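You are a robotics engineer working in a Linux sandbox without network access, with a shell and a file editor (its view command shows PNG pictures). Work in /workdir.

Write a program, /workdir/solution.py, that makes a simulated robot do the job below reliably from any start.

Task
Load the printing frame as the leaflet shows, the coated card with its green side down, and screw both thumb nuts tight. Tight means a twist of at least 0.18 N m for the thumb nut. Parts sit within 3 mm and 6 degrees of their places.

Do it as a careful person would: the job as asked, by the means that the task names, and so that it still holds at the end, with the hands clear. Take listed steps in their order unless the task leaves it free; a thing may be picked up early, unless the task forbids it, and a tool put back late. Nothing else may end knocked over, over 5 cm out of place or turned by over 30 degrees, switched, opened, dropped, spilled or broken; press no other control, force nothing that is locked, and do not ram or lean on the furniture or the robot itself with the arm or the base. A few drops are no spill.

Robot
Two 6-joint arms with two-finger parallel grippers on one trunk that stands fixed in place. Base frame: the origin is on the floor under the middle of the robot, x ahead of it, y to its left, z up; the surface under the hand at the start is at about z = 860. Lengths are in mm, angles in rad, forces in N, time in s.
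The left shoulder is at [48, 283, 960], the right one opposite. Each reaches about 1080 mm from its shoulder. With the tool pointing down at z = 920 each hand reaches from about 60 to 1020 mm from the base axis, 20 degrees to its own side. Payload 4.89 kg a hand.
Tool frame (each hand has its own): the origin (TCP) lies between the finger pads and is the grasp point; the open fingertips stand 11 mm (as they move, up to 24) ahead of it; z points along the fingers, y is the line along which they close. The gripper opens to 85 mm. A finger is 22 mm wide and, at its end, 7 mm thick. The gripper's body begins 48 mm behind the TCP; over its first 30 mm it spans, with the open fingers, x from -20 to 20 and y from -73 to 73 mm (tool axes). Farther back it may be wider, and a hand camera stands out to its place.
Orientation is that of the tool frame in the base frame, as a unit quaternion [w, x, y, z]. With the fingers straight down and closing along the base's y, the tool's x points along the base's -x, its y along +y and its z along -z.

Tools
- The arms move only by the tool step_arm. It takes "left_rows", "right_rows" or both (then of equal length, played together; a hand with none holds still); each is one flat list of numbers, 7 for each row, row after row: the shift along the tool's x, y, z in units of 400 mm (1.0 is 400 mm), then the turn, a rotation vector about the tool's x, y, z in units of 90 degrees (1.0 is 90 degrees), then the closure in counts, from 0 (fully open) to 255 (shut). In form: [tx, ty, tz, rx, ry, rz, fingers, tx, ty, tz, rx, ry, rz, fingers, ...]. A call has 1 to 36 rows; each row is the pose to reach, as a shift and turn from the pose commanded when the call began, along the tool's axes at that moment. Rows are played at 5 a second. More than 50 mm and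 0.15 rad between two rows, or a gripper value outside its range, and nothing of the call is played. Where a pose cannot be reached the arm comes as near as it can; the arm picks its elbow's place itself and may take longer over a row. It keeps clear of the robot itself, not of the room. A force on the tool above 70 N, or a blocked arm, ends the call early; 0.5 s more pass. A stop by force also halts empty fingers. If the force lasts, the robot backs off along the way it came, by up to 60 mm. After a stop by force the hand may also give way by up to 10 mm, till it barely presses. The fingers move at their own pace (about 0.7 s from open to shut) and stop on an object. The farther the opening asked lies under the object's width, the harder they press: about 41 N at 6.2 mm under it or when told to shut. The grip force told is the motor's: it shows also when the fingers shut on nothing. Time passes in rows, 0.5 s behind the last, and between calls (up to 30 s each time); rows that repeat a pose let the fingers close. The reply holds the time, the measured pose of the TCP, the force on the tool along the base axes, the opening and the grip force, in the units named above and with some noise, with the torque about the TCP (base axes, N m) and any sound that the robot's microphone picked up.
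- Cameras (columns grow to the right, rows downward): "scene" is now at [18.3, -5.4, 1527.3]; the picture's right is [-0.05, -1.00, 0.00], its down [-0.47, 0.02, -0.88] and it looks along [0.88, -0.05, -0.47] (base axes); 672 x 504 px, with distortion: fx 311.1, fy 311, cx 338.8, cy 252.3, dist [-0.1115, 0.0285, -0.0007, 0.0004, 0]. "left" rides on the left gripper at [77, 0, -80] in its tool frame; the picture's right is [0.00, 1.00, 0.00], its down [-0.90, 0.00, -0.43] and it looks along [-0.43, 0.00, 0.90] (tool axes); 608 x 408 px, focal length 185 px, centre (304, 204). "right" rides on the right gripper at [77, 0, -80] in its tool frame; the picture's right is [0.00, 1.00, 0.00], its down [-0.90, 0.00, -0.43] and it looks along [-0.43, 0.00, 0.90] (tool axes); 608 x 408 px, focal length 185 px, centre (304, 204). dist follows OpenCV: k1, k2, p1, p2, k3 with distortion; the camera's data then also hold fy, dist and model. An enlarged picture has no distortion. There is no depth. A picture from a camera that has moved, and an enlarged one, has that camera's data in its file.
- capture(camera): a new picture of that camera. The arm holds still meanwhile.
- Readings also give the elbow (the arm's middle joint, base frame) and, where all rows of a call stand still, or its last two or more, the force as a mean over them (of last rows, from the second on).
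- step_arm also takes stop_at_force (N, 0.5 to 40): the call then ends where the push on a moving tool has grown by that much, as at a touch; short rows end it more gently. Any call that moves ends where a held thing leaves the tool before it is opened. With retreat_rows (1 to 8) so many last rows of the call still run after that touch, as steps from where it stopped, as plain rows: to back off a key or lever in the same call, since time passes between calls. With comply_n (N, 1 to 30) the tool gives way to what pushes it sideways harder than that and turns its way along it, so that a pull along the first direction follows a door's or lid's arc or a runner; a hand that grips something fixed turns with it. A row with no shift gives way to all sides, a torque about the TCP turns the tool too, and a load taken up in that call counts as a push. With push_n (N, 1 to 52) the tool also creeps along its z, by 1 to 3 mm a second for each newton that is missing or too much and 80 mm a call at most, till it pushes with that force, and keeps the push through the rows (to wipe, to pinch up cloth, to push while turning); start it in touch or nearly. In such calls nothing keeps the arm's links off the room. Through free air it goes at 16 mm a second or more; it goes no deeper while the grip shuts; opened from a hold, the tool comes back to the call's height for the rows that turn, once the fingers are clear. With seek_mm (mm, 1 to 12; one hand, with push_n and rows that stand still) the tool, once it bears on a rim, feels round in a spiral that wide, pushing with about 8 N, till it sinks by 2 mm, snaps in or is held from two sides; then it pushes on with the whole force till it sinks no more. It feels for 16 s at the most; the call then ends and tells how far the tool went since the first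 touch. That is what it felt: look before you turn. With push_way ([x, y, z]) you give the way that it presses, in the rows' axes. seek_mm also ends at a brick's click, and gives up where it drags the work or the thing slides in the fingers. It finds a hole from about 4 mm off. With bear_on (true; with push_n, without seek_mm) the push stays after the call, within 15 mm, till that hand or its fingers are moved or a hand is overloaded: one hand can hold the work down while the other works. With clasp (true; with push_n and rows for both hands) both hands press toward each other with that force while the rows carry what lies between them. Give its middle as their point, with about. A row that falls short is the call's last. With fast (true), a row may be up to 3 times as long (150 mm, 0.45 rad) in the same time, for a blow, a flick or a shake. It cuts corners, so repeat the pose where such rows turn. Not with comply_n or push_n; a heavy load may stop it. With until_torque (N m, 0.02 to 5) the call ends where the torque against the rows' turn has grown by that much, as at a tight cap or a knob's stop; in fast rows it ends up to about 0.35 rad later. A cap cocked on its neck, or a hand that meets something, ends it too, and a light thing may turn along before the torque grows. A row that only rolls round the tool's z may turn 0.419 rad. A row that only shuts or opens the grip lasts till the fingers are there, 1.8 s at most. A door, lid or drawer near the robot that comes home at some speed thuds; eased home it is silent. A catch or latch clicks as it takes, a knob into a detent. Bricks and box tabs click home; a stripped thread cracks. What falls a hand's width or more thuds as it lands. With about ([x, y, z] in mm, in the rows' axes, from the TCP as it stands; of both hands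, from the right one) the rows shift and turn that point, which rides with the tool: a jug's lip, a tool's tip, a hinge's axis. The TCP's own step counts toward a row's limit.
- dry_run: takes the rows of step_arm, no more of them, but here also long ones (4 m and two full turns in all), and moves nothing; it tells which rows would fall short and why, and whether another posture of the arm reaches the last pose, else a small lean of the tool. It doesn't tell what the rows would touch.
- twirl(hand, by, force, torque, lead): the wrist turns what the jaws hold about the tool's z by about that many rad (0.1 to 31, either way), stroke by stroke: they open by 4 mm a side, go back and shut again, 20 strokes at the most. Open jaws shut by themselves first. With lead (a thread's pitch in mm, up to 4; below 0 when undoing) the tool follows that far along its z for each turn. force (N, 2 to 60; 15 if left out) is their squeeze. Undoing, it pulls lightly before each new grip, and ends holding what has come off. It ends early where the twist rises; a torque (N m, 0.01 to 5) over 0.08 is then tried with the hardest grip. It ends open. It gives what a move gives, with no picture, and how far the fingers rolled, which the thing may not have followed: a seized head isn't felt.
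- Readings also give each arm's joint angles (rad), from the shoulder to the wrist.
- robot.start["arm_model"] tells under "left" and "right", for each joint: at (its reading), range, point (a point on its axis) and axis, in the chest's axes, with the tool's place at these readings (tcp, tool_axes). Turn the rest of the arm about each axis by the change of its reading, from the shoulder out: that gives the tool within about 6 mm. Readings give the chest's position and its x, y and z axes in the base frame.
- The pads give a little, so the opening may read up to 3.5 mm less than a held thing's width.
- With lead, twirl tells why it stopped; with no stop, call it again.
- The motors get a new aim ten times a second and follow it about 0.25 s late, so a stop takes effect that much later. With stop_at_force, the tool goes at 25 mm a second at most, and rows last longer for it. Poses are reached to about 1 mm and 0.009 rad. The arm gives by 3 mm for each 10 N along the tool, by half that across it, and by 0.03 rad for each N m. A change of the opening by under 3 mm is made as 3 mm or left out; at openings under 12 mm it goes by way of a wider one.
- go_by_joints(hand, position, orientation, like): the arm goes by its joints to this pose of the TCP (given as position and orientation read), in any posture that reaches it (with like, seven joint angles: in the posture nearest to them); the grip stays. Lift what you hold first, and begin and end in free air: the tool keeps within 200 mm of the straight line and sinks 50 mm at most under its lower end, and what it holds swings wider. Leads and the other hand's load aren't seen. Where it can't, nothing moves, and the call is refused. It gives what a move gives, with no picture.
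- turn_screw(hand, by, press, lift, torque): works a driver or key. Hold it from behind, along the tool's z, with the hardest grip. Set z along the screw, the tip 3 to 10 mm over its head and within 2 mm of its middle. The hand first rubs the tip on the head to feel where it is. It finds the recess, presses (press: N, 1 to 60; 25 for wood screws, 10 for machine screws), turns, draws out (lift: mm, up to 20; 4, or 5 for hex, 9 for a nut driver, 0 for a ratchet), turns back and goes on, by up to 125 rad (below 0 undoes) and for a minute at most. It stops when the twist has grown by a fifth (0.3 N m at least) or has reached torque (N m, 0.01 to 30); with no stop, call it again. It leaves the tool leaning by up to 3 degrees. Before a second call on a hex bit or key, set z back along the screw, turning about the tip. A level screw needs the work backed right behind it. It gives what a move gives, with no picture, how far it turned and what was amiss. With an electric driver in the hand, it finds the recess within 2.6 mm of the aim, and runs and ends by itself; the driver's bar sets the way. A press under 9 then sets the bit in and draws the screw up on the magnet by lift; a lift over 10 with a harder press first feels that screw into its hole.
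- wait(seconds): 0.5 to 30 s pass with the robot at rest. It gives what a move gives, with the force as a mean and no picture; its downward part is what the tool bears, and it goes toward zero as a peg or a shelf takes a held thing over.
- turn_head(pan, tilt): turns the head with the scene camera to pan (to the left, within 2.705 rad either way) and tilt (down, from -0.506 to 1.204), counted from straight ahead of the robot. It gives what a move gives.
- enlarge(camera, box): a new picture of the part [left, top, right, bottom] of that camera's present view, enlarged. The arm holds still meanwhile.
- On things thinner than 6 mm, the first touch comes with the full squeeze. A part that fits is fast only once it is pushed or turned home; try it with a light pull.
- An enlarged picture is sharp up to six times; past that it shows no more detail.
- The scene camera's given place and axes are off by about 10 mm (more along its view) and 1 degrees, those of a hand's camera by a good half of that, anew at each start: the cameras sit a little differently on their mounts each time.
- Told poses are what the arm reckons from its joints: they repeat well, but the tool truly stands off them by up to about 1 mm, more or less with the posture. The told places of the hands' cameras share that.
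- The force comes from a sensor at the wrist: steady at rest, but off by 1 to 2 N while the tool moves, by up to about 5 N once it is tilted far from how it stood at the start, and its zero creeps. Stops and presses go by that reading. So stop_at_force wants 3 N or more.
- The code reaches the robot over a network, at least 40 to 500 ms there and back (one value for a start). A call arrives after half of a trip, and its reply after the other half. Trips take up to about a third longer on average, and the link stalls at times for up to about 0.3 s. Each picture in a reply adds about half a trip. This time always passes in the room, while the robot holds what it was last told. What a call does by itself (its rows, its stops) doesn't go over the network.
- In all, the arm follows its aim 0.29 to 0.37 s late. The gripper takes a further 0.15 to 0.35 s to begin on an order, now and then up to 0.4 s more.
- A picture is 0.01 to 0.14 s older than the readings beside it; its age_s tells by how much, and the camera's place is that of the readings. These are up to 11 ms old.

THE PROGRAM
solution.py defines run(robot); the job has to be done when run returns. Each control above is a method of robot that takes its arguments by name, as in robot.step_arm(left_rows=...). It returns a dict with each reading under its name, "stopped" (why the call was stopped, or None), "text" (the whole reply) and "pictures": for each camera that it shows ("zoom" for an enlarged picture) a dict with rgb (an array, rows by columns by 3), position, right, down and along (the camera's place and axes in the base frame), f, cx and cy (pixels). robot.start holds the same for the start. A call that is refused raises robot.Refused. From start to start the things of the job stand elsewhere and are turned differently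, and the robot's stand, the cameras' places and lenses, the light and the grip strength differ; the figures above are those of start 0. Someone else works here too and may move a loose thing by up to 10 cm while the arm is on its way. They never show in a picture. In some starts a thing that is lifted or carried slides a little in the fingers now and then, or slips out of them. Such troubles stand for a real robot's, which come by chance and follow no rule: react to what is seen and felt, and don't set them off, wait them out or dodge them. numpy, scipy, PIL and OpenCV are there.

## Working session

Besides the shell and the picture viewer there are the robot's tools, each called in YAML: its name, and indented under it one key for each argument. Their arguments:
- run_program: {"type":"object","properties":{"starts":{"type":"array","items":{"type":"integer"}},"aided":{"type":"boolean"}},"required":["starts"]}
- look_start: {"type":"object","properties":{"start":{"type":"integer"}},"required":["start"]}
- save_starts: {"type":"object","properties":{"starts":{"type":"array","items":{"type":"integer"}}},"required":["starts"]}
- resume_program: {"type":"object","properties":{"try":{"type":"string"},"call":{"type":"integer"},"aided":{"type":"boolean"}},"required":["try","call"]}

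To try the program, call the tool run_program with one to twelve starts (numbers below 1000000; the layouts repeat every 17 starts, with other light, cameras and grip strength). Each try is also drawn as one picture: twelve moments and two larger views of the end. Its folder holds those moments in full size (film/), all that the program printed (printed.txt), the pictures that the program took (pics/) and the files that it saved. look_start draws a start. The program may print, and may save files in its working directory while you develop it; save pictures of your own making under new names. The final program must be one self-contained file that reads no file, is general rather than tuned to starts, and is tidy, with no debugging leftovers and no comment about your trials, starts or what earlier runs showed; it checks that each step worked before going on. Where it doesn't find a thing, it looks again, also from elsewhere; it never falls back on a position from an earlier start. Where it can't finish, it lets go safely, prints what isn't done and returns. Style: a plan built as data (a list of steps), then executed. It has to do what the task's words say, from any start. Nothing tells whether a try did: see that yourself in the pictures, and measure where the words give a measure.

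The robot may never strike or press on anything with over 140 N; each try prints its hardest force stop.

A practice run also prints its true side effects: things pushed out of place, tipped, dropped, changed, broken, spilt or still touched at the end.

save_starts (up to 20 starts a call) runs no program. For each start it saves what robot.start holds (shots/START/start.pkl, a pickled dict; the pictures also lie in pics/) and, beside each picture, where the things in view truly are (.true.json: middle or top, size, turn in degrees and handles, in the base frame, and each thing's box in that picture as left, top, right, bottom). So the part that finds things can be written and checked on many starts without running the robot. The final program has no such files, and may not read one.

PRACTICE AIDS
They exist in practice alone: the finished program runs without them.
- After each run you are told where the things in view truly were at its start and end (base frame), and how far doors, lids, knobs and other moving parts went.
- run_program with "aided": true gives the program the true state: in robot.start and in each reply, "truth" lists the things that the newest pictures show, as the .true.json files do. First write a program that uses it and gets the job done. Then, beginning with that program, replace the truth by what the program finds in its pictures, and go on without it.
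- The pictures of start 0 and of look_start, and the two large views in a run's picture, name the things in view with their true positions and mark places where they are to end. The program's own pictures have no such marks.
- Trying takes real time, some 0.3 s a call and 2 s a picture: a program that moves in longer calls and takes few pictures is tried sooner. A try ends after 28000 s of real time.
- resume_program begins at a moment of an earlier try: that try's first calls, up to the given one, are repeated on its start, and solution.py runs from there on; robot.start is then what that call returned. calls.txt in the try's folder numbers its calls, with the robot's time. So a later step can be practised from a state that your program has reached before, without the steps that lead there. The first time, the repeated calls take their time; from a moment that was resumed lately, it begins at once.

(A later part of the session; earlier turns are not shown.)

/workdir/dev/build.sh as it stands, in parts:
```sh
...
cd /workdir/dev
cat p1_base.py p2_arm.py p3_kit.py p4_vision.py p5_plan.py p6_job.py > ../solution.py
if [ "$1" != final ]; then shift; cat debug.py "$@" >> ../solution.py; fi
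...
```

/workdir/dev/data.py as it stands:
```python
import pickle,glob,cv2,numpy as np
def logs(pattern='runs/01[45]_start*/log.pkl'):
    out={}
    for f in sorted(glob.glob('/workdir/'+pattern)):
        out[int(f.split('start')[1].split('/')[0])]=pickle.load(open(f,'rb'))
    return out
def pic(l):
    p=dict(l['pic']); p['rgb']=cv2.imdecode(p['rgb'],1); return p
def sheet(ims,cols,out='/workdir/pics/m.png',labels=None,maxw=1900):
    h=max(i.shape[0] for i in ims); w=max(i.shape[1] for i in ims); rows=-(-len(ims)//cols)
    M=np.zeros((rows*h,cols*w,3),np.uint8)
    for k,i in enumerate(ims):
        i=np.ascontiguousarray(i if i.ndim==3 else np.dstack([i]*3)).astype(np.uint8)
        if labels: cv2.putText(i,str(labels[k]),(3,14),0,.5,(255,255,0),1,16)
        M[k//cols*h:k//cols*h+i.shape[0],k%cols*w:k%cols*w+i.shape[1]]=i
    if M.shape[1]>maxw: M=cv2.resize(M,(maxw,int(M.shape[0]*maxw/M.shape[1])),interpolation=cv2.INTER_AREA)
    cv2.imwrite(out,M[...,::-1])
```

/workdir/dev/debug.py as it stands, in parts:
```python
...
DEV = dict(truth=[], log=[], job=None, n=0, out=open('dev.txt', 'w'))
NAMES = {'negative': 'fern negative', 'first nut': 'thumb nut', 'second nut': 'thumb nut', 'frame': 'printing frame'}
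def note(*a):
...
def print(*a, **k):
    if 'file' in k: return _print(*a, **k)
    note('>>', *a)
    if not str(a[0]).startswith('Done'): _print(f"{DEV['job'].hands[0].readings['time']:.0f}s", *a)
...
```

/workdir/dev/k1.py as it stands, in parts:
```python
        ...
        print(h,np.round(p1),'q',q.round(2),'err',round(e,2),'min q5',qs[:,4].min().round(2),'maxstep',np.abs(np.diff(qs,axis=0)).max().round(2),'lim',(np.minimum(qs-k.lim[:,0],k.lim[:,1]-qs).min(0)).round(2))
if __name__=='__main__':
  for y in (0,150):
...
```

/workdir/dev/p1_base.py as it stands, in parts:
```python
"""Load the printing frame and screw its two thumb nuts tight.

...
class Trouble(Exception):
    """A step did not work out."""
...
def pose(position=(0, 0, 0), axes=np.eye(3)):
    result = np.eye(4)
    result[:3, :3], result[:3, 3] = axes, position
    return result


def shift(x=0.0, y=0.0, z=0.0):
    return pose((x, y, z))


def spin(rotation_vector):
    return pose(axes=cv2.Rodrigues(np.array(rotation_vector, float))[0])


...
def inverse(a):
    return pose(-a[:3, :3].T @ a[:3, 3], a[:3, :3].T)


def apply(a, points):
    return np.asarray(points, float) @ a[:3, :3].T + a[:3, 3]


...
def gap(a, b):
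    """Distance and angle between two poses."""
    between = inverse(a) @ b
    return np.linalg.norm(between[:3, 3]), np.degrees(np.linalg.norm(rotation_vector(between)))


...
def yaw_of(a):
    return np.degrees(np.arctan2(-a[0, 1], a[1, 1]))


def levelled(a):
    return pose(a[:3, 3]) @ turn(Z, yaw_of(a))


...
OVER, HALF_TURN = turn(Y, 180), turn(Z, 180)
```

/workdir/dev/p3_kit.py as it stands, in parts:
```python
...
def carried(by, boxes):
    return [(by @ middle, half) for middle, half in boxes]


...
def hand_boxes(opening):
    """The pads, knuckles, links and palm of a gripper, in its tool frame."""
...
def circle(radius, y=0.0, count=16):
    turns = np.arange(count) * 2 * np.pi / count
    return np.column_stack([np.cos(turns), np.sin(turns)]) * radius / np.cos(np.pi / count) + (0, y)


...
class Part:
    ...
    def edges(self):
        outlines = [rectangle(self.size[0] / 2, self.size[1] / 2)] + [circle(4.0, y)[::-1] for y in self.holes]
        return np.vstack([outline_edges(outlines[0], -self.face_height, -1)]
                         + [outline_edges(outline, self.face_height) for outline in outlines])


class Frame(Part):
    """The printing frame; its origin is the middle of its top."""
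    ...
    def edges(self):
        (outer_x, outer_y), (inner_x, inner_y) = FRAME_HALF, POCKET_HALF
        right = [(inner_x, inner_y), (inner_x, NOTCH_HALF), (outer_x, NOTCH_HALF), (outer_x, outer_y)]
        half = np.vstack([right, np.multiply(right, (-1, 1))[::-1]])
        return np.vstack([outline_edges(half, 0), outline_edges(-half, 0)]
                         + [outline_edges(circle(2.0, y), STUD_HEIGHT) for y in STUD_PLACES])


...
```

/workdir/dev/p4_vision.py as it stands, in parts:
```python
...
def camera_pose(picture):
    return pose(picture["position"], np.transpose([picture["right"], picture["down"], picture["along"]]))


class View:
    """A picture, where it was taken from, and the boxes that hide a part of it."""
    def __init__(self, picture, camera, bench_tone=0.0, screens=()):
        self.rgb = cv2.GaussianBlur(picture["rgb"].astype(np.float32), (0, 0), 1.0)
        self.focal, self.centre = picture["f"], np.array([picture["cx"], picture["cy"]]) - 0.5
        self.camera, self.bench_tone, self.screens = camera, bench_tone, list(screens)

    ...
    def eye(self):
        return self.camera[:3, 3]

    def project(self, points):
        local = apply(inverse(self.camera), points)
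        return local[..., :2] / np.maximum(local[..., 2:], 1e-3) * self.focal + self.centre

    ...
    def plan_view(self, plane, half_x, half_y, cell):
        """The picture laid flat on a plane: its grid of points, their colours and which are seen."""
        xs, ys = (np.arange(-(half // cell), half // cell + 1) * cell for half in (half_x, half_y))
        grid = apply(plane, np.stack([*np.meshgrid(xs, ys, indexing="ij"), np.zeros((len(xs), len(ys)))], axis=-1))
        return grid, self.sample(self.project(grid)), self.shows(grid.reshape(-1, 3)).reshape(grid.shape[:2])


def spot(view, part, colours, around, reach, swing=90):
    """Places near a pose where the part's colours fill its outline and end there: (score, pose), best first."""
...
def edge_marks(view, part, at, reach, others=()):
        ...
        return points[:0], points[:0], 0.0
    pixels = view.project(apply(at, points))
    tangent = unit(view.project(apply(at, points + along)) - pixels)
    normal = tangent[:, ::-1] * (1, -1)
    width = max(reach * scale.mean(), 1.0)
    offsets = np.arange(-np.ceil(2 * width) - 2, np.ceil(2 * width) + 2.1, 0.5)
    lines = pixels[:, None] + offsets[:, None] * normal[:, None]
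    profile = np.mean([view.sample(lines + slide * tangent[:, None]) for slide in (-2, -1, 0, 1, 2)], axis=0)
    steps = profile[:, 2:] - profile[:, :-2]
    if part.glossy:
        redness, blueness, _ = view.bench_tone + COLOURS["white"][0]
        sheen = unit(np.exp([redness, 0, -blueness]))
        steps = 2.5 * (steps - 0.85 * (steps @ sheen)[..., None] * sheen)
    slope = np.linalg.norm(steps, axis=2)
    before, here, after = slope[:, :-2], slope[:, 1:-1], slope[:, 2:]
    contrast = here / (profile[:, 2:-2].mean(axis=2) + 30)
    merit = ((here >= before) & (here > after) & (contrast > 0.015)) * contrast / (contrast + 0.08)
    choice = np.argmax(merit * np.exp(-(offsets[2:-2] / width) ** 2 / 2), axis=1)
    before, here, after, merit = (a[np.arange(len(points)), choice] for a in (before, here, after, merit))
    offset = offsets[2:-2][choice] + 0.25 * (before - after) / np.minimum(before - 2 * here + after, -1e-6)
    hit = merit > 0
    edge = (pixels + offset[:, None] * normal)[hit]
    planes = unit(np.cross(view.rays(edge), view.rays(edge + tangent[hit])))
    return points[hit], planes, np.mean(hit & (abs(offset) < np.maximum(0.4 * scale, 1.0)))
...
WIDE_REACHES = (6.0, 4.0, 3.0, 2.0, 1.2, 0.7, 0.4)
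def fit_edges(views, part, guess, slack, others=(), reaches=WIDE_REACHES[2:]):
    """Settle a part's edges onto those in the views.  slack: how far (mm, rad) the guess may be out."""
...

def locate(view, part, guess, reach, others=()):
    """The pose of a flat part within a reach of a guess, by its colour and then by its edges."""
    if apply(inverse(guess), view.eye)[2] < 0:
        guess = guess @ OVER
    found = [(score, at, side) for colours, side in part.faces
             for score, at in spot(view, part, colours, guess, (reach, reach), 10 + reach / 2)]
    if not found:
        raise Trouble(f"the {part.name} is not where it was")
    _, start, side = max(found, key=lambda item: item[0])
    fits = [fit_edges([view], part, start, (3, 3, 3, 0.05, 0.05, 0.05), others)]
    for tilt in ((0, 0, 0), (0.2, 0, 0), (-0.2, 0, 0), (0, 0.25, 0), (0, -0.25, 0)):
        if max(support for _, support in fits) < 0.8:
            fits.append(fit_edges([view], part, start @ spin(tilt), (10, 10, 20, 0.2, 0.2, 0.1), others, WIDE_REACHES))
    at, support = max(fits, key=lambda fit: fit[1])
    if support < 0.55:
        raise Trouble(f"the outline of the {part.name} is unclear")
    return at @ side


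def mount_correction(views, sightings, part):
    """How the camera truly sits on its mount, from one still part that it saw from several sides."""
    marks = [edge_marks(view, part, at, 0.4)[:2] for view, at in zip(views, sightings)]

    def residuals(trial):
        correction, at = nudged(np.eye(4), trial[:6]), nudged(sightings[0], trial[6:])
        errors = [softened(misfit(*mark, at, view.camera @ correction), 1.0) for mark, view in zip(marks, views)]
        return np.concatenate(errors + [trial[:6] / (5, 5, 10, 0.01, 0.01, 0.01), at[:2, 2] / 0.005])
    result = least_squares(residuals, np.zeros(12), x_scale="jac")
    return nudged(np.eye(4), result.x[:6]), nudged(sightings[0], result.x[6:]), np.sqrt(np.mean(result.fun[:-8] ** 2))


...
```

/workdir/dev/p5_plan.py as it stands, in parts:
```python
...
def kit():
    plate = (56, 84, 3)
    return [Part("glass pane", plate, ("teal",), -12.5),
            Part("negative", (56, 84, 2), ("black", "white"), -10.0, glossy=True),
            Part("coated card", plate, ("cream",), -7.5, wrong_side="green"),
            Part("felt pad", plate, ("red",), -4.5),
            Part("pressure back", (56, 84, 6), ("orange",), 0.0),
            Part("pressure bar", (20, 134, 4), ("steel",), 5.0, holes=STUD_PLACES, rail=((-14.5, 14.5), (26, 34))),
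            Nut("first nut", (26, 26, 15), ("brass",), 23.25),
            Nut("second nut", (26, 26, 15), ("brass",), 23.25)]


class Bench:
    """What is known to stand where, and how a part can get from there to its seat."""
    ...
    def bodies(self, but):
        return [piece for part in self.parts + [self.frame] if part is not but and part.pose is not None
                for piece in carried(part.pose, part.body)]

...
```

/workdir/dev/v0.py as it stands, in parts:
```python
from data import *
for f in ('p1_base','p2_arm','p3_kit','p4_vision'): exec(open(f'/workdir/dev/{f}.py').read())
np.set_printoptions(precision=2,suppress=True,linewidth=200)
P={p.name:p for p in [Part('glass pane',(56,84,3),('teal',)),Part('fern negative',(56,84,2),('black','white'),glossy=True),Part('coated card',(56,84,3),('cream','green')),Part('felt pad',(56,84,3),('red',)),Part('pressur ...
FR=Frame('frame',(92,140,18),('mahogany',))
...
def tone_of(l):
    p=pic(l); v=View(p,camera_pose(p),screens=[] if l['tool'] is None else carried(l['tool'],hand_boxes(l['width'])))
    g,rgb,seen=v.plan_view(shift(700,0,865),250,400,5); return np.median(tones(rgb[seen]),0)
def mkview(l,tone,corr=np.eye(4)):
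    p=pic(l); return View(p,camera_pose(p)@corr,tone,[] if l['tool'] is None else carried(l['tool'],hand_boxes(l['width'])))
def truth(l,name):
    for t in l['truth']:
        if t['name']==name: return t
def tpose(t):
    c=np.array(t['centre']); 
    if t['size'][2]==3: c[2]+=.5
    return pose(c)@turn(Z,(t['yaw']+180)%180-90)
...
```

```bash
cd /workdir/dev && cat > w0.py <<'EOF'
import pickle,glob,sys,time
from data import pic,sheet
for f in ('p1_base','p2_arm','p3_kit','p4_vision','p5_plan','p6_job'): exec(open(f'/workdir/dev/{f}.py').read())
np.set_printoptions(precision=2,suppress=True,linewidth=200)
NAMES = {'negative': 'fern negative', 'first nut': 'thumb nut', 'second nut': 'thumb nut', 'frame': 'printing frame'}
def load(run): return {l['n']:l for l in pickle.load(open(glob.glob(f'/workdir/runs/{run}*/log.pkl')[0],'rb'))}
def mk(l):
    p=pic(l); return View(p,camera_pose(p)@l['corr'],l['tone'],carried(l['tool'],hand_boxes(l['width'])))
def bench_of(l):
    b=Bench()
    for p in b.parts+[b.frame]: p.pose=l['poses'][p.name]
    return b
def part_of(b,name): return b.frame if name=='frame' else b.part(name)
def others_of(l,b,p): return b.bodies(p)+carried(l['other'][0],hand_boxes(l['other'][1]))
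def true_of(l,name,at):
    ts=[t for t in l['truth'] or [] if t['name']==NAMES.get(name,name)]
    return min(ts,key=lambda t:np.linalg.norm(t['centre']-at[:3,3])) if ts else None
def draw(v,items,gain=1):
    im=np.clip(v.rgb*gain,0,255).astype(np.uint8).copy()
    for part,at in items:
        if isinstance(part,Nut):
            for r,z in list(part.RINGS[[0,3,4]])+[(3.2,4.75)]:
                c=v.project(apply(at,np.c_[circle(r,count=40),np.full(40,z)])); cv2.polylines(im,[(c*16).round().astype(np.int32)],True,(0,255,255),1,16,4)
        else:
            for u in v.project(apply(at,part.edges[:,0])):
                if np.abs(u).max()<5000: cv2.circle(im,tuple(int(x) for x in (u*16).round()),8,(0,255,255),-1,16,4)
    return im
def show(run,ns,cols=3,overlay=True,**k):
    L=load(run); keys=sorted(L); ims=[]
    for n in ns:
        l=L[n]; b=bench_of(l); items=[]
        if l['ctx'] and overlay:
            name=l['ctx'][0]; nxt=L[keys[min(keys.index(n)+1,len(keys)-1)]]['poses'][name]
            items=[(part_of(b,name),nxt if nxt is not None else l['ctx'][1])]
        ims.append(draw(mk(l),items))
    sheet(ims,cols,labels=ns,**k)
if __name__=='__main__' and sys.argv[0].endswith('w0.py'): show(sys.argv[1],[int(x) for x in sys.argv[2:]])
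EOF
python w0.py 016 13 18 19 20 199 222 357 703 706
```

```text
(no output)
```

View /workdir/pics/m.png

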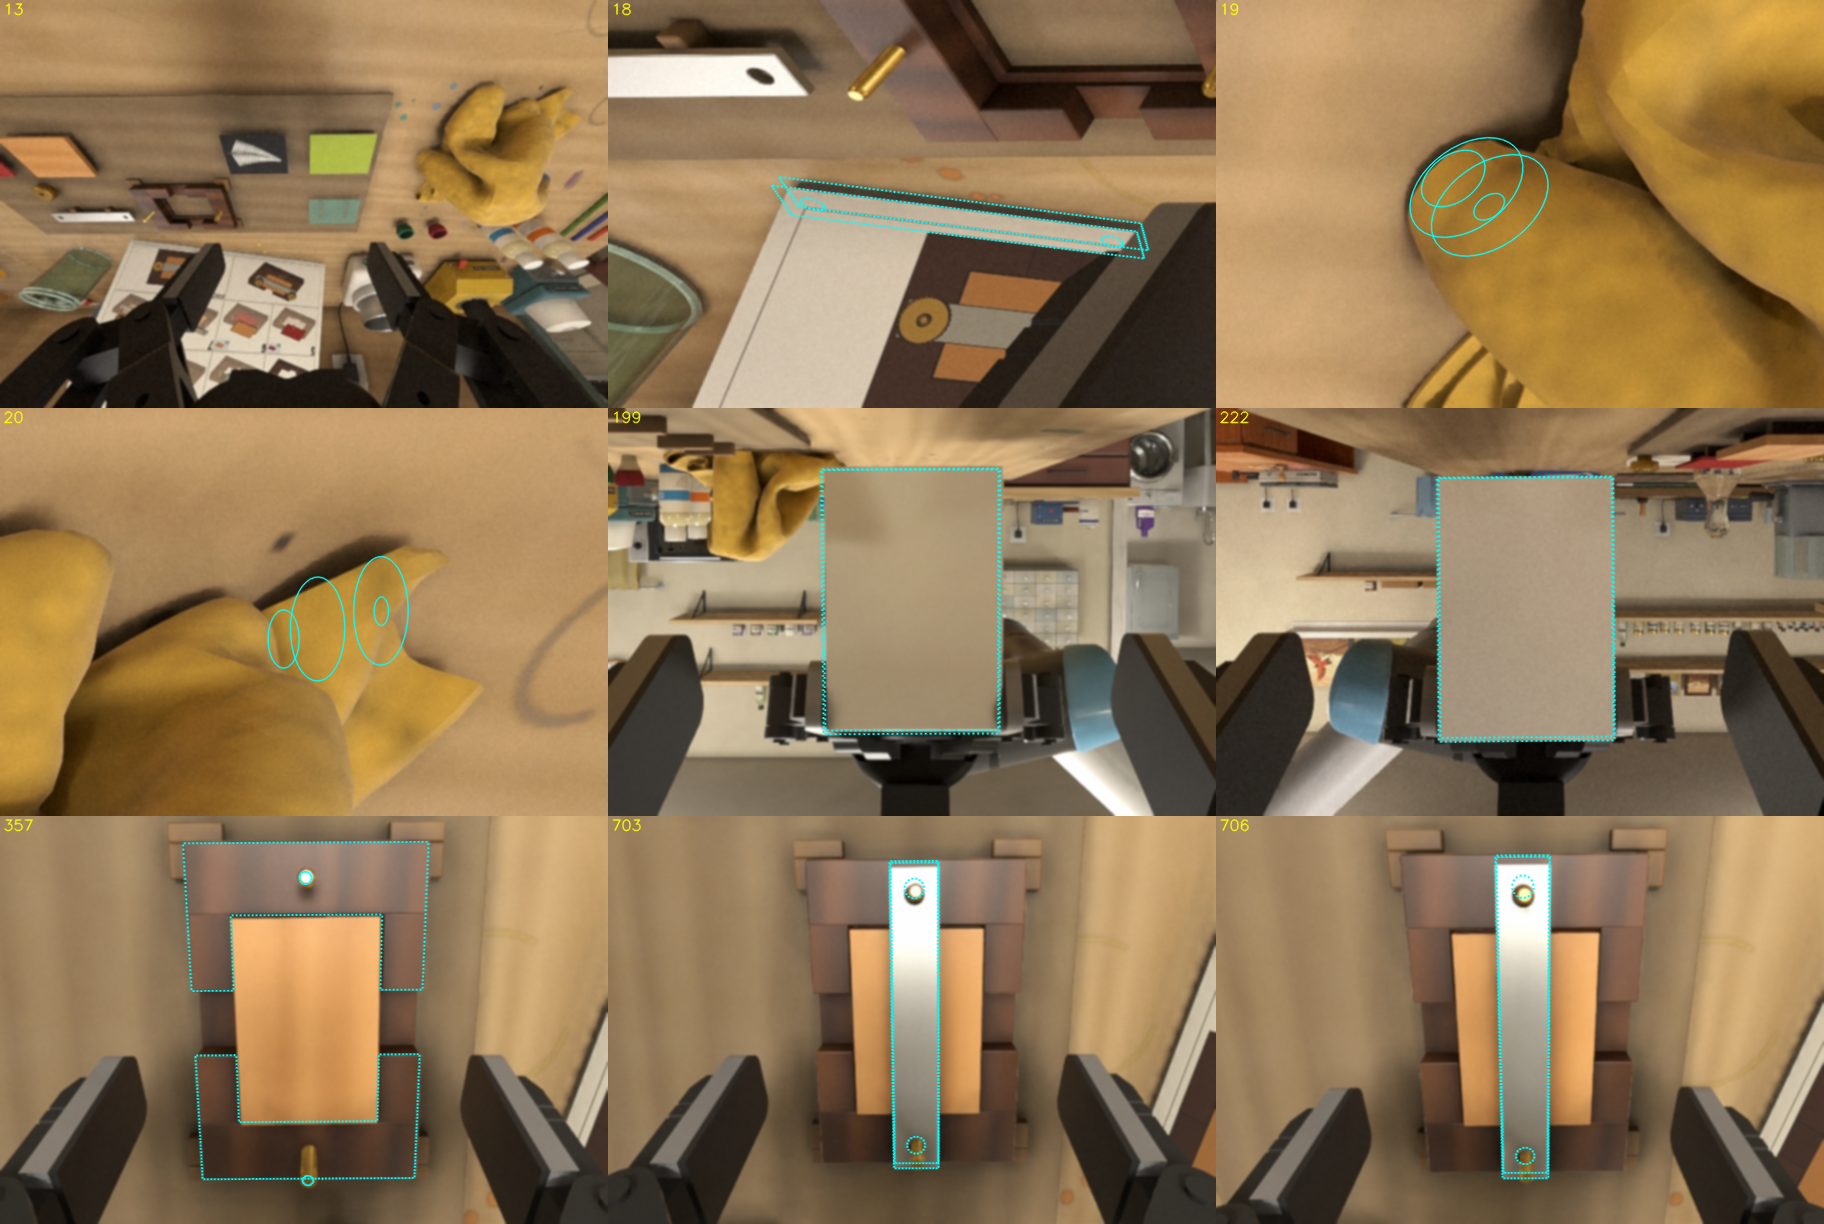

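```bash
cd /workdir/dev && cat > w1.py <<'EOF'
exec(open('w0.py').read())
L=load('016')
base=Frame("frame",(92,140,18),("mahogany",)).edges
p=base[:,0]
inner=(p[:,2]==0)&(np.abs(p[:,0])<=29.3)&(np.abs(p[:,1])<=43.3)
notch=(p[:,2]==0)&np.isclose(np.abs(p[:,1]),13.5)
stud=p[:,2]>5
V={'all':base,'noinner':base[~inner],'outer+stud':base[~inner&~notch],'stud x4':np.vstack([base[~inner]]+[base[stud]]*3)}
for n in (52,58,157,169,173,184,233,239,253,269,275,290,305,311,325,328,357,360,702,705,715,746,758,761,803):
    if n not in L: continue
    l=L[n]; 
    if l['ctx'][0]!='frame': print(n,'no'); continue
    b=bench_of(l); v=mk(l); t=true_of(l,'pressure back' if n>320 else 'glass pane',b.frame.pose); tf=true_of(l,'frame',b.frame.pose)
    s=f"{n} {l['cam'][0]} eye {(v.eye-b.frame.pose[:3,3]).round()} T{tf['centre'][:2]}"
    for k,e in V.items():
        F=Frame("frame",(92,140,18),("mahogany",)); F.__dict__['edges']=e
        at,sup=fit_edges([v],F,levelled(b.frame.pose),(4,4,4,.004,.004,.02),others_of(l,b,b.frame),WIDE_REACHES[1:])
        s+=f" | {at[:3,3].round(1)} {yaw_of(at):.1f} {sup:.2f}"
    print(s)
EOF
python w1.py; cat > w2.py <<'EOF'
exec(open('w0.py').read())
L=load('016'); ims=[]
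for n in (157,357,702,311):
    l=L[n]; b=bench_of(l); v=mk(l); F=b.frame; at=b.frame.pose.copy(); at[2,3]=885.3
    at,s=fit_edges([v],F,at,(3,3,.01,.001,.001,.02),others_of(l,b,F))
    g,rgb,seen=v.plan_view(at,54,80,.17); im=np.clip(rgb*1.8,0,255).astype(np.uint8).copy()
    for q in F.edges[:,0]:
        if q[2]==0: cv2.circle(im,(int((q[1]/.17+80//.17)*16),int((q[0]/.17+54//.17)*16)),10,(0,255,255),-1,16,4)
    ims.append(im)
sheet(ims,2)
EOF
python w2.py
```

```text
52 l eye [ -6. -41. 154.] T[875.0, -20.0] | [874.4 -19.8 885. ] -0.3 0.79 | [874.4 -19.6 885.2] -0.2 0.82 | [874.4 -19.6 885.1] -0.2 0.82 | [874.4 -19.8 885.1] -0.3 0.83
58 l eye [ -6. -42. 118.] T[875.0, -20.0] | [874.2 -19.7 885.1] -0.2 0.84 | [874.4 -19.5 884.9] -0.3 0.82 | [874.4 -19.7 885. ] -0.3 0.82 | [874.3 -19.8 885.1] -0.2 0.83
157 l eye [-10. -48. 149.] T[875.0, -19.0] | [874.3 -18.8 885.3] -0.2 0.87 | [874.4 -18.8 885.1] -0.2 0.79 | [874.4 -19.3 885.5] -0.2 0.83 | [874.3 -19.2 885.8] -0.2 0.81
169 l eye [ -6. -40. 153.] T[875.0, -19.0] | [874.4 -19.3 885.6] -0.2 0.76 | [874.4 -19.2 885.7] -0.1 0.73 | [874.4 -19.3 885.7] -0.1 0.77 | [874.3 -19.2 886. ] -0.0 0.78
173 l eye [ -6. -40. 118.] T[875.0, -19.0] | [874.4 -19.2 885.1] -0.0 0.81 | [874.5 -19.1 885. ] -0.1 0.84 | [874.5 -19.2 885. ] -0.1 0.82 | [874.5 -19.2 885.1] -0.1 0.83
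184 l eye [-10. -48. 152.] T[875.0, -19.0] | [874.5 -18.7 885.3] -0.5 0.86 | [874.5 -18.7 885. ] -0.5 0.88 | [874.4 -18.7 885. ] -0.6 0.87 | [874.5 -18.8 885.3] -0.5 0.79
233 l eye [ -6. -29. 158.] T[875.0, -19.0] | [874.5 -18.3 885.4] -0.3 0.83 | [874.5 -18.3 885.4] -0.3 0.83 | [874.5 -18.4 885.4] -0.3 0.81 | [874.5 -18.6 885.6] -0.4 0.84
239 l eye [ -4. -29. 124.] T[875.0, -19.0] | [874.6 -19.1 886. ] -0.5 0.75 | [874.8 -19.1 885.5] -0.4 0.82 | [875.  -19.3 885.1] -0.5 0.87 | [874.8 -19.2 885.7] -0.4 0.85
253 l eye [-10. -47. 154.] T[875.0, -19.0] | [874.5 -18.8 885.9] -0.4 0.84 | [874.5 -18.9 885.6] -0.5 0.85 | [874.4 -19.  885.5] -0.5 0.88 | [874.5 -18.9 885.8] -0.4 0.87
269 r eye [  4.  50. 153.] T[875.0, -19.0] | [873.5 -20.  884.8] -0.2 0.86 | [873.5 -19.9 884.4] -0.1 0.82 | [873.5 -19.9 884.4] -0.1 0.84 | [873.6 -19.7 884.2] 0.0 0.84
275 r eye [  1.  51. 119.] T[875.0, -19.0] | [873.5 -19.9 884.2] -0.1 0.79 | [873.6 -19.7 884.2] 0.0 0.85 | [873.5 -19.8 884.2] -0.1 0.88 | [873.7 -19.7 884.2] 0.0 0.83
290 r eye [  1.  50. 162.] T[876.0, -20.0] | [874.1 -20.2 883.4] -0.2 0.75 | [873.9 -20.2 883.2] -0.3 0.84 | [873.9 -20.2 883.2] -0.3 0.82 | [874.  -20.1 883.4] -0.4 0.77
305 r eye [  3.  50. 157.] T[876.0, -20.0] | [873.8 -20.  883.3] -0.2 0.72 | [873.9 -20.1 883.6] -0.2 0.84 | [873.9 -20.1 883.6] -0.2 0.86 | [874.1 -20.1 884.2] -0.2 0.84
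311 r eye [  1.  51. 122.] T[876.0, -20.0] | [874.5 -20.4 884.1] 0.3 0.79 | [874.2 -20.7 883.9] -0.1 0.88 | [874.2 -20.7 883.9] -0.2 0.88 | [874.4 -20.5 883.9] -0.0 0.83
325 r eye [  1.  50. 167.] T[876.0, -20.0] | [874.7 -20.3 883.1] -0.0 0.77 | [874.1 -20.4 883.3] -0.2 0.83 | [874.1 -20.4 883.4] -0.1 0.82 | [874.2 -20.3 883.4] -0.2 0.78
328 r eye [  2.  49. 160.] T[876.0, -20.0] | [874.6 -20.4 883.4] 0.0 0.77 | [874.3 -20.5 883.5] -0.0 0.77 | [874.3 -20.5 883.5] -0.1 0.76 | [874.6 -20.4 883.8] 0.1 0.75
357 r eye [  2.  48. 167.] T[875.0, -20.0] | [873.5 -20.4 883.1] -0.2 0.74 | [873.5 -20.4 883.1] -0.2 0.86 | [873.5 -20.4 883.2] -0.2 0.83 | [873.5 -20.3 883.3] -0.3 0.80
360 r eye [  2.  50. 160.] T[875.0, -20.0] | [873.5 -20.2 883.1] -0.2 0.77 | [873.5 -20.3 883.2] -0.2 0.87 | [873.6 -20.3 883.3] -0.2 0.85 | [873.9 -20.2 883.5] -0.1 0.72
702 r eye [  2.  49. 169.] T[873.0, -21.0] | [871.8 -21.2 883.5] -0.1 0.72 | [871.7 -21.3 883.4] -0.2 0.83 | [871.8 -21.4 883.5] -0.1 0.77 | [872.1 -21.1 884.1] -0.0 0.77
705 r eye [  1.  60. 163.] T[873.0, -21.0] | [871.8 -21.5 883.4] -0.0 0.72 | [871.6 -21.5 883.4] -0.1 0.81 | [871.9 -21.5 883.6] 0.2 0.80 | [871.8 -21.2 884. ] -0.2 0.71
715 r eye [  1.  50. 162.] T[873.0, -21.0] | [871.5 -21.4 883.9] -0.0 0.75 | [871.5 -21.4 883.7] -0.0 0.88 | [871.6 -21.5 884. ] 0.0 0.87 | [871.5 -21.4 883.7] -0.0 0.88
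746 r eye [  2.  50. 170.] T[873.0, -21.0] | [871.3 -21.1 883.6] -0.1 0.80 | [871.2 -21.2 883.3] -0.1 0.84 | [871.1 -21.2 883.3] -0.2 0.84 | [871.2 -21.1 883.5] -0.2 0.83
758 r eye [  1.  37. 159.] T[873.0, -21.0] | [871.5 -21.4 883.6] -0.0 0.77 | [871.6 -21.4 883.8] 0.0 0.90 | [871.6 -21.5 884.1] 0.0 0.89 | [871.6 -21.4 883.8] 0.0 0.90
761 r eye [  3.  47. 144.] T[873.0, -21.0] | [871.5 -21.5 883.5] 0.0 0.81 | [871.6 -21.5 883.6] 0.0 0.86 | [871.7 -21.7 884.1] 0.0 0.93 | [871.6 -21.5 883.6] 0.0 0.86
803 r eye [  2.  49. 170.] T[873.0, -21.0] | [871.4 -21.  884.2] -0.1 0.76 | [871.6 -21.3 883.6] 0.1 0.78 | [871.7 -21.3 883.8] 0.2 0.78 | [871.6 -21.1 884.1] -0.0 0.73
```

View /workdir/pics/m.png

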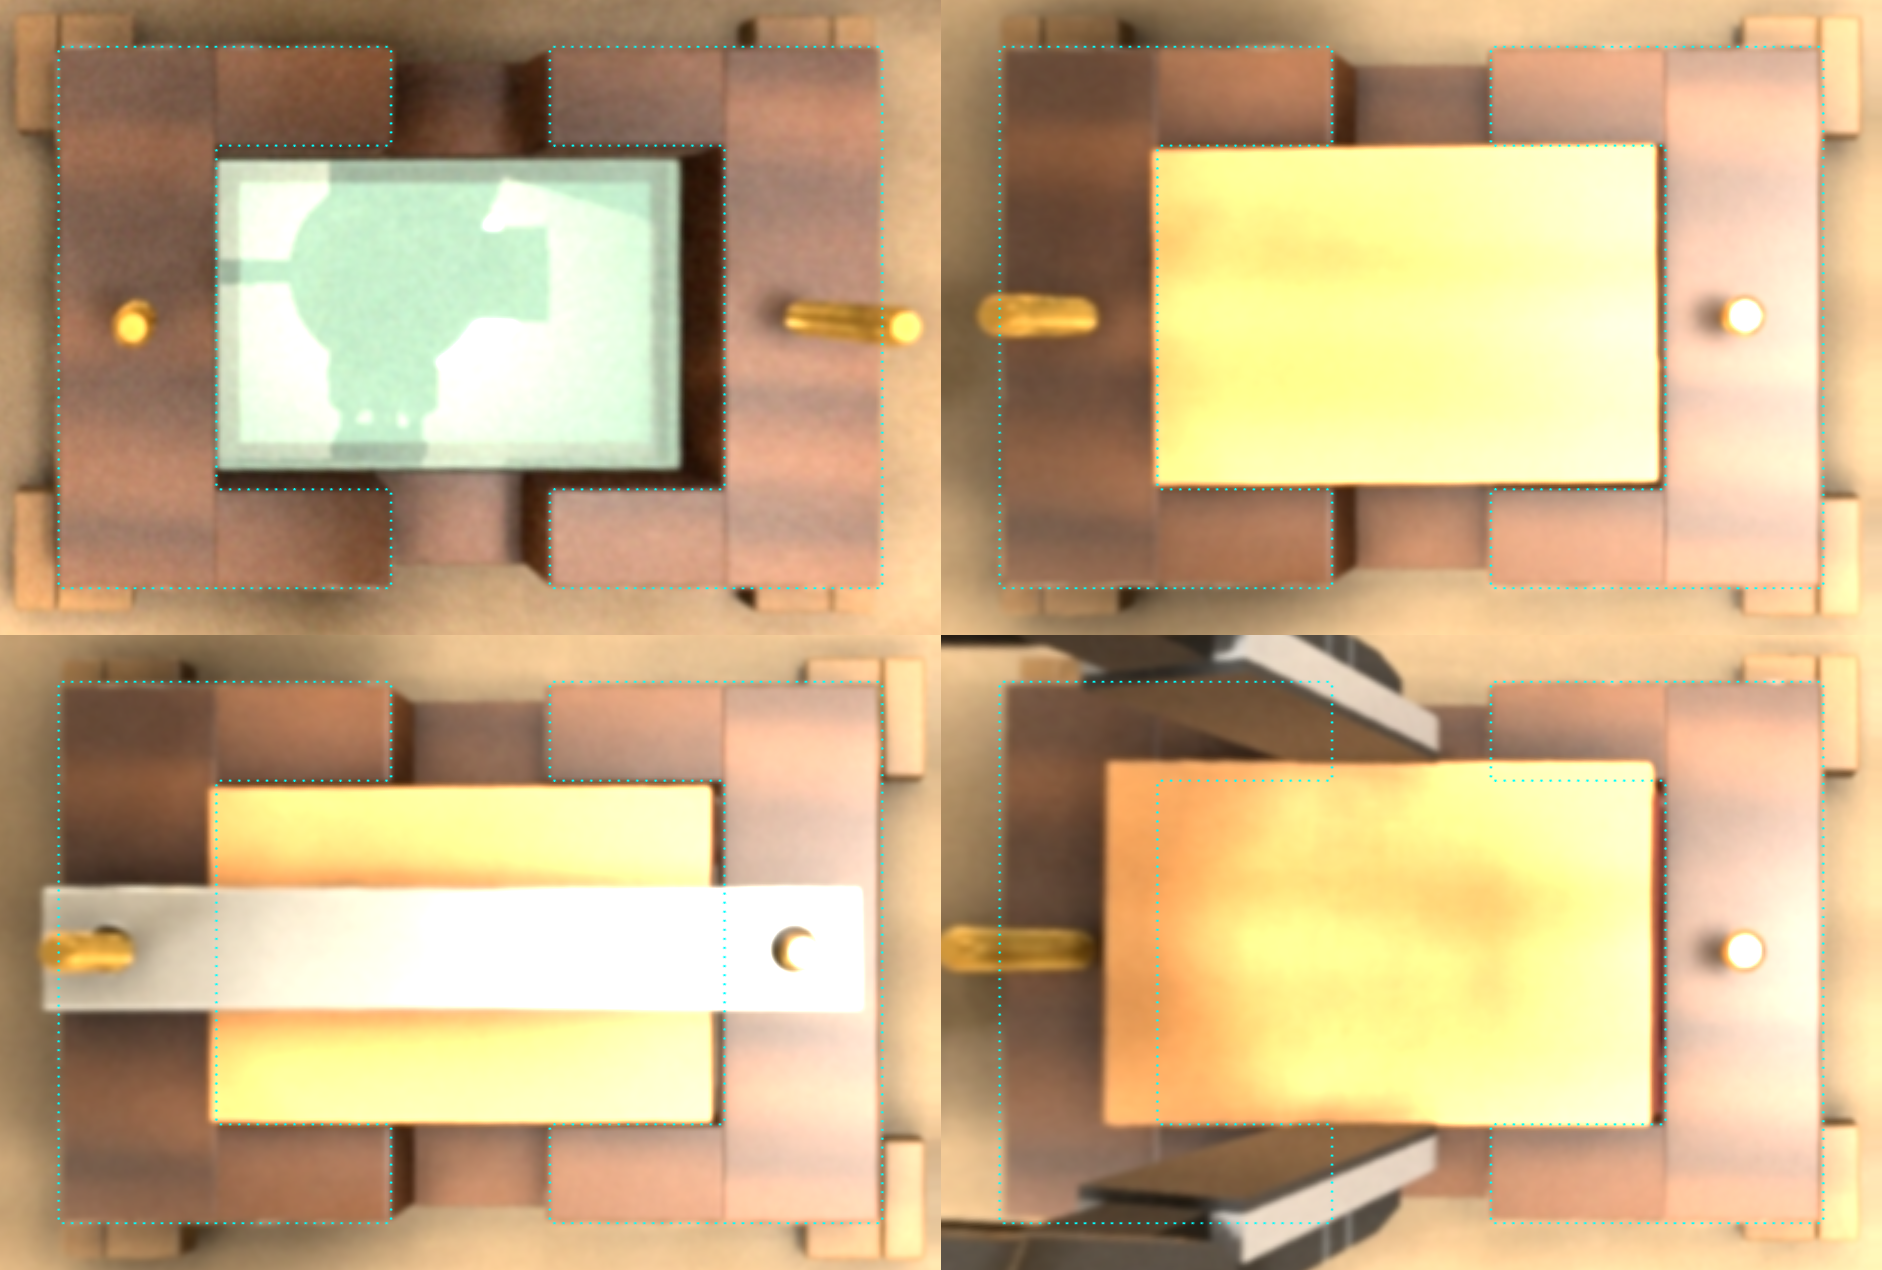

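```bash
cd /workdir/dev && cat > w3.py <<'EOF'
import sys
src=open('p4_vision.py').read()
exec(open('v0.py').read())
D=logs()
def variant(g):
    s=src.replace('self.rgb = cv2.GaussianBlur(picture["rgb"].astype(np.float32), (0, 0), 1.0)',f'self.rgb = 255*cv2.GaussianBlur((picture["rgb"].astype(np.float32)/255)**{g}, (0, 0), 1.0)**(1/{g})')
    s=s.replace("    steps = profile[:, 2:] - profile[:, :-2]\n",f"    profile = 255*(profile/255)**{g}\n    steps = profile[:, 2:] - profile[:, :-2]\n").replace("(profile[:, 2:-2].mean(axis=2) + 30)",f"({g}*(profile[:, 2:-2].mean(axis=2) + 30/{g}**2))")
    exec(s,globals())
for g in (1.0,1.6,2.2):
    variant(g); R={}
    for s,L in D.items():
        for cam in ('left','right'):
            tn=tone_of([l for l in L if l['tag']=='survey' and l['cam']==cam][0])
            cl=[l for l in L if l['tag'].startswith('cal') and l['cam']==cam]; p=P[cl[0]['tag'][4:]]; T=tpose(truth(cl[0],p.name))
            vs=[mkview(l,tn) for l in cl]; ss=[locate(v,p,T,25) for v in vs]
            corr,at,e=mount_correction(vs,ss,p); R.setdefault('rms',[]).append(e); z0=at[2,3]-879.5; R.setdefault('calz',[]).append(z0)
            for l in L:
                k,_,n=l['tag'].partition(' ')
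                if l['cam']!=cam or k not in('look','placed') or (s in(105,109) and k=='look' and truth(l,n)['yaw']!=-90): continue
                v=mkview(l,tn,corr); q=P[n]; t=truth(l,n)
                if k=='look':
                    a=locate(v,q,tpose(t),8); R.setdefault(n,[]).append(a[2,3]-878-q.size[2]/2-z0)
                else:
                    ft=truth(l,'printing frame')
                    if not ft: continue
                    a,sup=fit_edges([v],FR,pose([*ft['centre'][:2],885]),(3,3,3,.004,.004,.02),carried(tpose(t),q.body)); R.setdefault('frame'+cam[0],[]).append(a[2,3]-886-z0); R.setdefault('sup',[]).append(sup)
    print(g,{k:(round(float(np.median(v)),2),round(float(np.std(v)),2)) for k,v in R.items()})
EOF
time python w3.py
```

```text
Traceback (most recent call last):
  File "/workdir/dev/w3.py", line 15, in <module>
    vs=[mkview(l,tn) for l in cl]; ss=[locate(v,p,T,25) for v in vs]
                                       ~~~~~~^^^^^^^^^^
  File "<string>", line 183, in locate
Trouble: the outline of the felt pad is unclear

real	0m5.070s
user	0m5.489s
sys	0m0.337s
```

```bash
cd /workdir/dev && cat > w4.py <<'EOF'
exec(open('v0.py').read())
D=logs(); ims=[]
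_fe=fit_edges; S=[]
def fit_edges(*a,**k):
    r=_fe(*a,**k); S.append(r); return r
for s,L in D.items():
    for cam in ('left','right'):
        tn=tone_of([l for l in L if l['tag']=='survey' and l['cam']==cam][0])
        cl=[l for l in L if l['tag'].startswith('cal') and l['cam']==cam]; p=P[cl[0]['tag'][4:]]; T=tpose(truth(cl[0],p.name))
        out=[]
        for l in cl:
            S.clear(); v=mkview(l,tn)
            try: locate(v,p,T,25)
            except Trouble as e: pass
            out.append([round(float(x[1]),2) for x in S])
            b=max(S,key=lambda x:x[1])
            if b[1]<.8 and len(ims)<9: ims.append(draw(v,[(p,b[0])]))
        print(s,cam,out)
sheet(ims,3)
EOF
time python w4.py
```

```text
11 left [[1.0], [0.85], [1.0], [1.0]]
11 right [[1.0], [1.0], [0.99], [1.0]]
2 left [[1.0], [1.0], [1.0], [1.0]]
2 right [[1.0], [1.0], [0.81], [0.97]]
100 left [[1.0], [0.99], [1.0], [1.0]]
100 right [[0.47, 1.0], [0.67, 1.0], [0.64, 0.96], [0.48, 0.54, 0.52, 0.52, 0.52, 0.52]]
101 left [[1.0], [0.98], [1.0], [1.0]]
101 right [[0.91], [0.61, 0.67, 1.0], [0.9], [1.0]]
103 left [[1.0], [0.98], [1.0], [1.0]]
103 right [[1.0], [1.0], [1.0], [1.0]]
105 left [[1.0], [1.0], [1.0], [1.0]]
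105 right [[1.0], [1.0], [0.87], [1.0]]
108 left [[1.0], [0.82], [1.0], [1.0]]
108 right [[1.0], [1.0], [0.81], [1.0]]
109 left [[0.97], [0.95], [0.77, 0.77, 0.77, 0.77, 0.77, 0.77], [0.9]]
109 right [[1.0], [1.0], [0.91], [1.0]]
real	0m6.920s
user	0m6.775s
sys	0m0.339s
```

View /workdir/pics/m.png

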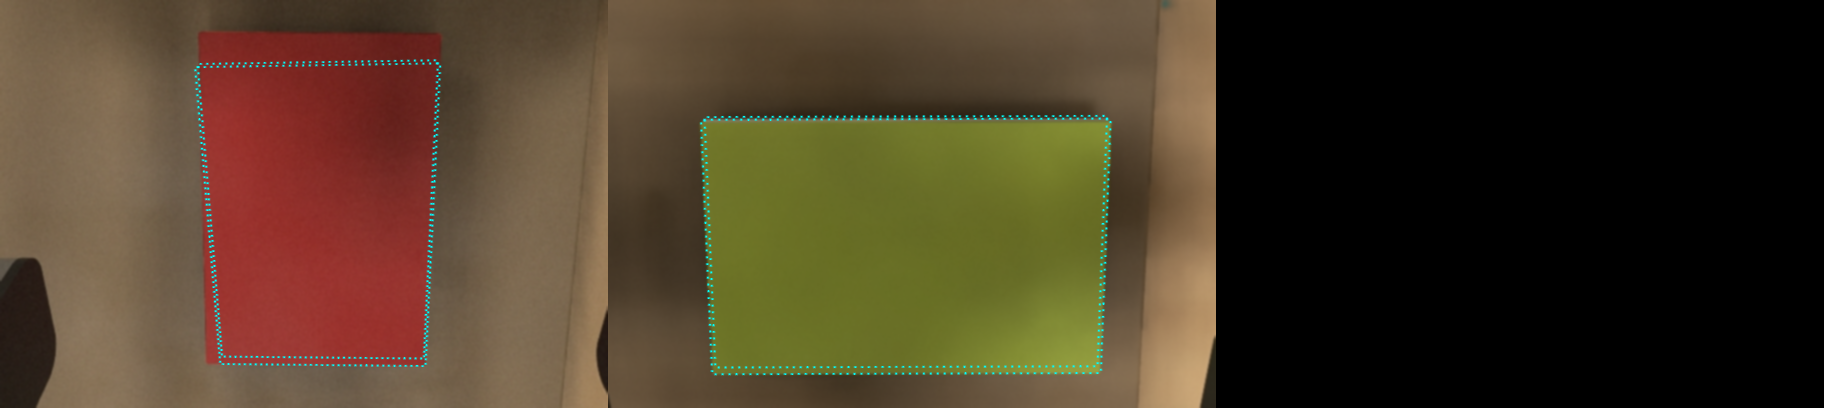

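```bash
cd /workdir/dev && python - <<'EOF'
s=open('p4_vision.py').read()
a=s.index('def locate('); b=s.index('def mount_correction(')
s=s[:a]+'''def locate(view, part, guess, reach, others=(), held=False):
    """The pose of a flat part within a reach of a guess, by its colour and then by its edges, and their support."""
    under = OVER if apply(inverse(guess), view.eye)[2] < 0 else np.eye(4)
    guess = guess @ under
    found = [(score, at, side) for (colours, side), height in product(part.faces, (0, -0.6 * reach, 0.6 * reach))
             for score, at in spot(view, part, colours, guess @ shift(z=height), (reach, reach), 10 + reach / 2)]
    starts = [max(found, key=lambda item: item[0])[1:]] if found else []
    if held:
        starts = [(guess, under)] + [(at, under) for at, _ in starts]
    elif not starts:
        raise Trouble(f"the {part.name} is not where it was")
    elif gap(starts[0][0], guess)[0] < 8:
        starts.insert(0, (guess, starts[0][1]))
    fits = [fit_edges([view], part, at, (3, 3, 3, 0.05, 0.05, 0.05), others) for at, _ in starts]
    start, side = starts[-1]
    for tilt in ((0, 0, 0), (0.2, 0, 0), (-0.2, 0, 0), (0, 0.25, 0), (0, -0.25, 0)):
        if max(support for _, support in fits) < 0.8:
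            fits.append(fit_edges([view], part, start @ spin(tilt), (10, 10, 20, 0.2, 0.2, 0.1), others, WIDE_REACHES))
    at, support = max(fits, key=lambda fit: fit[1])
    if support < 0.55:
        raise Trouble(f"the outline of the {part.name} is unclear")
    return at @ side, support


'''+s[b:]
open('p4_vision.py','w').write(s)
s=open('w3.py').read()
s=s.replace("locate(v,p,T,25) for","locate(v,p,T,25)[0] for").replace("tpose(t),8);","tpose(t),8)[0];")
open('w3.py','w').write(s)
EOF
time python w3.py
```

```text
1.0 {'rms': (0.16, 0.08), 'calz': (0.09, 0.66), 'glass pane': (-0.36, 3.1), 'framel': (-0.06, 0.38), 'sup': (0.88, 0.08), 'fern negative': (-0.59, 0.18), 'coated card': (-0.03, 0.13), 'framer': (-1.0, 0.71), 'felt pad': (-0.16, 0.13), 'pressure back': (-0.07, 0.09), 'pressure bar': (-0.81, 0.37)}
1.6 {'rms': (0.18, 0.09), 'calz': (-0.11, 0.78), 'glass pane': (-0.45, 3.09), 'framel': (0.12, 0.39), 'sup': (0.87, 0.09), 'fern negative': (-0.44, 0.31), 'coated card': (-0.07, 0.14), 'framer': (-0.81, 0.77), 'felt pad': (-0.26, 0.12), 'pressure back': (0.06, 0.14), 'pressure bar': (-0.79, 0.34)}
2.2 {'rms': (0.17, 0.03), 'calz': (-0.28, 0.77), 'glass pane': (-0.55, 3.07), 'framel': (0.28, 0.37), 'sup': (0.85, 0.09), 'fern negative': (-0.36, 0.37), 'coated card': (-0.08, 0.14), 'framer': (-0.44, 0.82), 'felt pad': (-0.28, 0.08), 'pressure back': (0.13, 0.11), 'pressure bar': (-0.73, 0.37)}
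real	1m9.033s
user	1m14.165s
sys	0m0.977s
```

```bash
cd /workdir; cut -c1-170 runs/016_start0/dev.txt | awk '$1>825 && $1<910' | tail -32; cd dev; python w0.py 016 657 663 714 721 757 760 | tail -3
```

```text
 828.0 #614   feel False left [0.2 0.2 1.7] F [-0.1  2.   2.3]
 831.1 #616   grasped 20.1 20.6 short by [-0.4  0.3  1.6]
 831.1 #616   goal seat [872.3 -20.4 888.6] -0 hold [ 0.8  0.  24.7]
 831.1 #617    stopped: stopped in row 4 (right hand): the held thing left the tool; the commanded pose is now the
 832.4 #617 >> Trying again: the right hand did not arrive: stopped in row 4 (right hand): the held thing left the tool; the commanded pose is now the measured one.
 838.2 #621   r sees frame [872.  -20.8 883.3] yaw -0.1 tilt 0.0 | err [-2.  -0.8 -3.7] yaw 0 tilt 0 [0.82]
 838.2 #622   r sees pressure bar [872.9 -12.6 889.1] yaw -0.0 tilt 5.5 | err [-1.1  8.4 -1.9] yaw 0 tilt 0 [0.59, 0.65, 0.81]
 838.2 #622 grip right off [ 0.   0.  -0.4] toolz [-0.6  3.4 -9.4] cam [0.3 9.4 3.4] (0.3s)
 840.7 #624   r sees frame [871.8 -20.5 883.4] yaw -0.1 tilt 0.0 | err [-2.2 -0.5 -3.6] yaw 0 tilt 0 [0.74]
 840.7 #625   r sees pressure bar [872.8 -18.3 889.7] yaw 0.2 tilt 4.9 | err [-1.2  2.7 -1.3] yaw 0 tilt 0 [0.92]
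 840.7 #625 grip right off [ 0.  -6.  -0.9] toolz [-0.5  2.4 -9.7] cam [0.1 9.7 2.4] (0.2s)
 850.4 #631   feel False left [-0.3  0.5  1.8] F [-0.6  2.1  3.9]
 853.0 #633   grasped 20.1 19.2 short by [0.2 0.5 1.6]
 853.0 #633   goal seat [871.8 -20.5 888.4] -0 hold [ 4.9  0.  26.8]
 854.8 #635   r sees pressure bar [870.3 -22.1 921.6] yaw -2.1 tilt 13.5 | err [-1.7 -0.1 -1.4] yaw -2 tilt 10 [0.58, 0.93]
 854.8 #636   r sees frame [871.7 -21.4 886.9] yaw -0.2 tilt 0.0 | err [-1.3 -0.4 -3.1] yaw 0 tilt 2 [0.83]
 854.8 #636   goal rest [ 885.5 -192.3  880.9] 179 hold [ 1.1 -0.2 29.6]
 866.4 #642   r sees pressure bar [ 883.8 -193.3  887.9] yaw 179.4 tilt 3.4 | err [-1.2 -0.3 -1.1] yaw 0 tilt 6 [0.97]
 866.4 #642   goal seat [871.7 -21.4 891.9] -0 hold [ 2.6  1.2 29.7]
 884.3 #652   feel True left [ 0.2 -0.5 18.6] F [-0.5  3.7  1.3]
 892.0 #658   feel True left [-0.6  0.  18.4] F [-0.3  3.7  1.1]
 899.9 #664   feel True left [ 0.1  0.3 18. ] F [0.4 3.6 0.8]
 907.4 #670   feel True left [ 0.1  0.1 18.7] F [-0.9  3.9  1.4]Traceback (most recent call last):
  File "/workdir/dev/w0.py", line 37, in <module>
    if __name__=='__main__' and sys.argv[0].endswith('w0.py'): show(sys.argv[1],[int(x) for x in sys.argv[2:]])
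                                                               ~~~~^^^^^^^^^^^^^^^^^^^^^^^^^^^^^^^^^^^^^^^^^^^^
  File "/workdir/dev/w0.py", line 31, in show
    l=L[n]; b=bench_of(l); items=[]
      ~^^^
KeyError: 657
```

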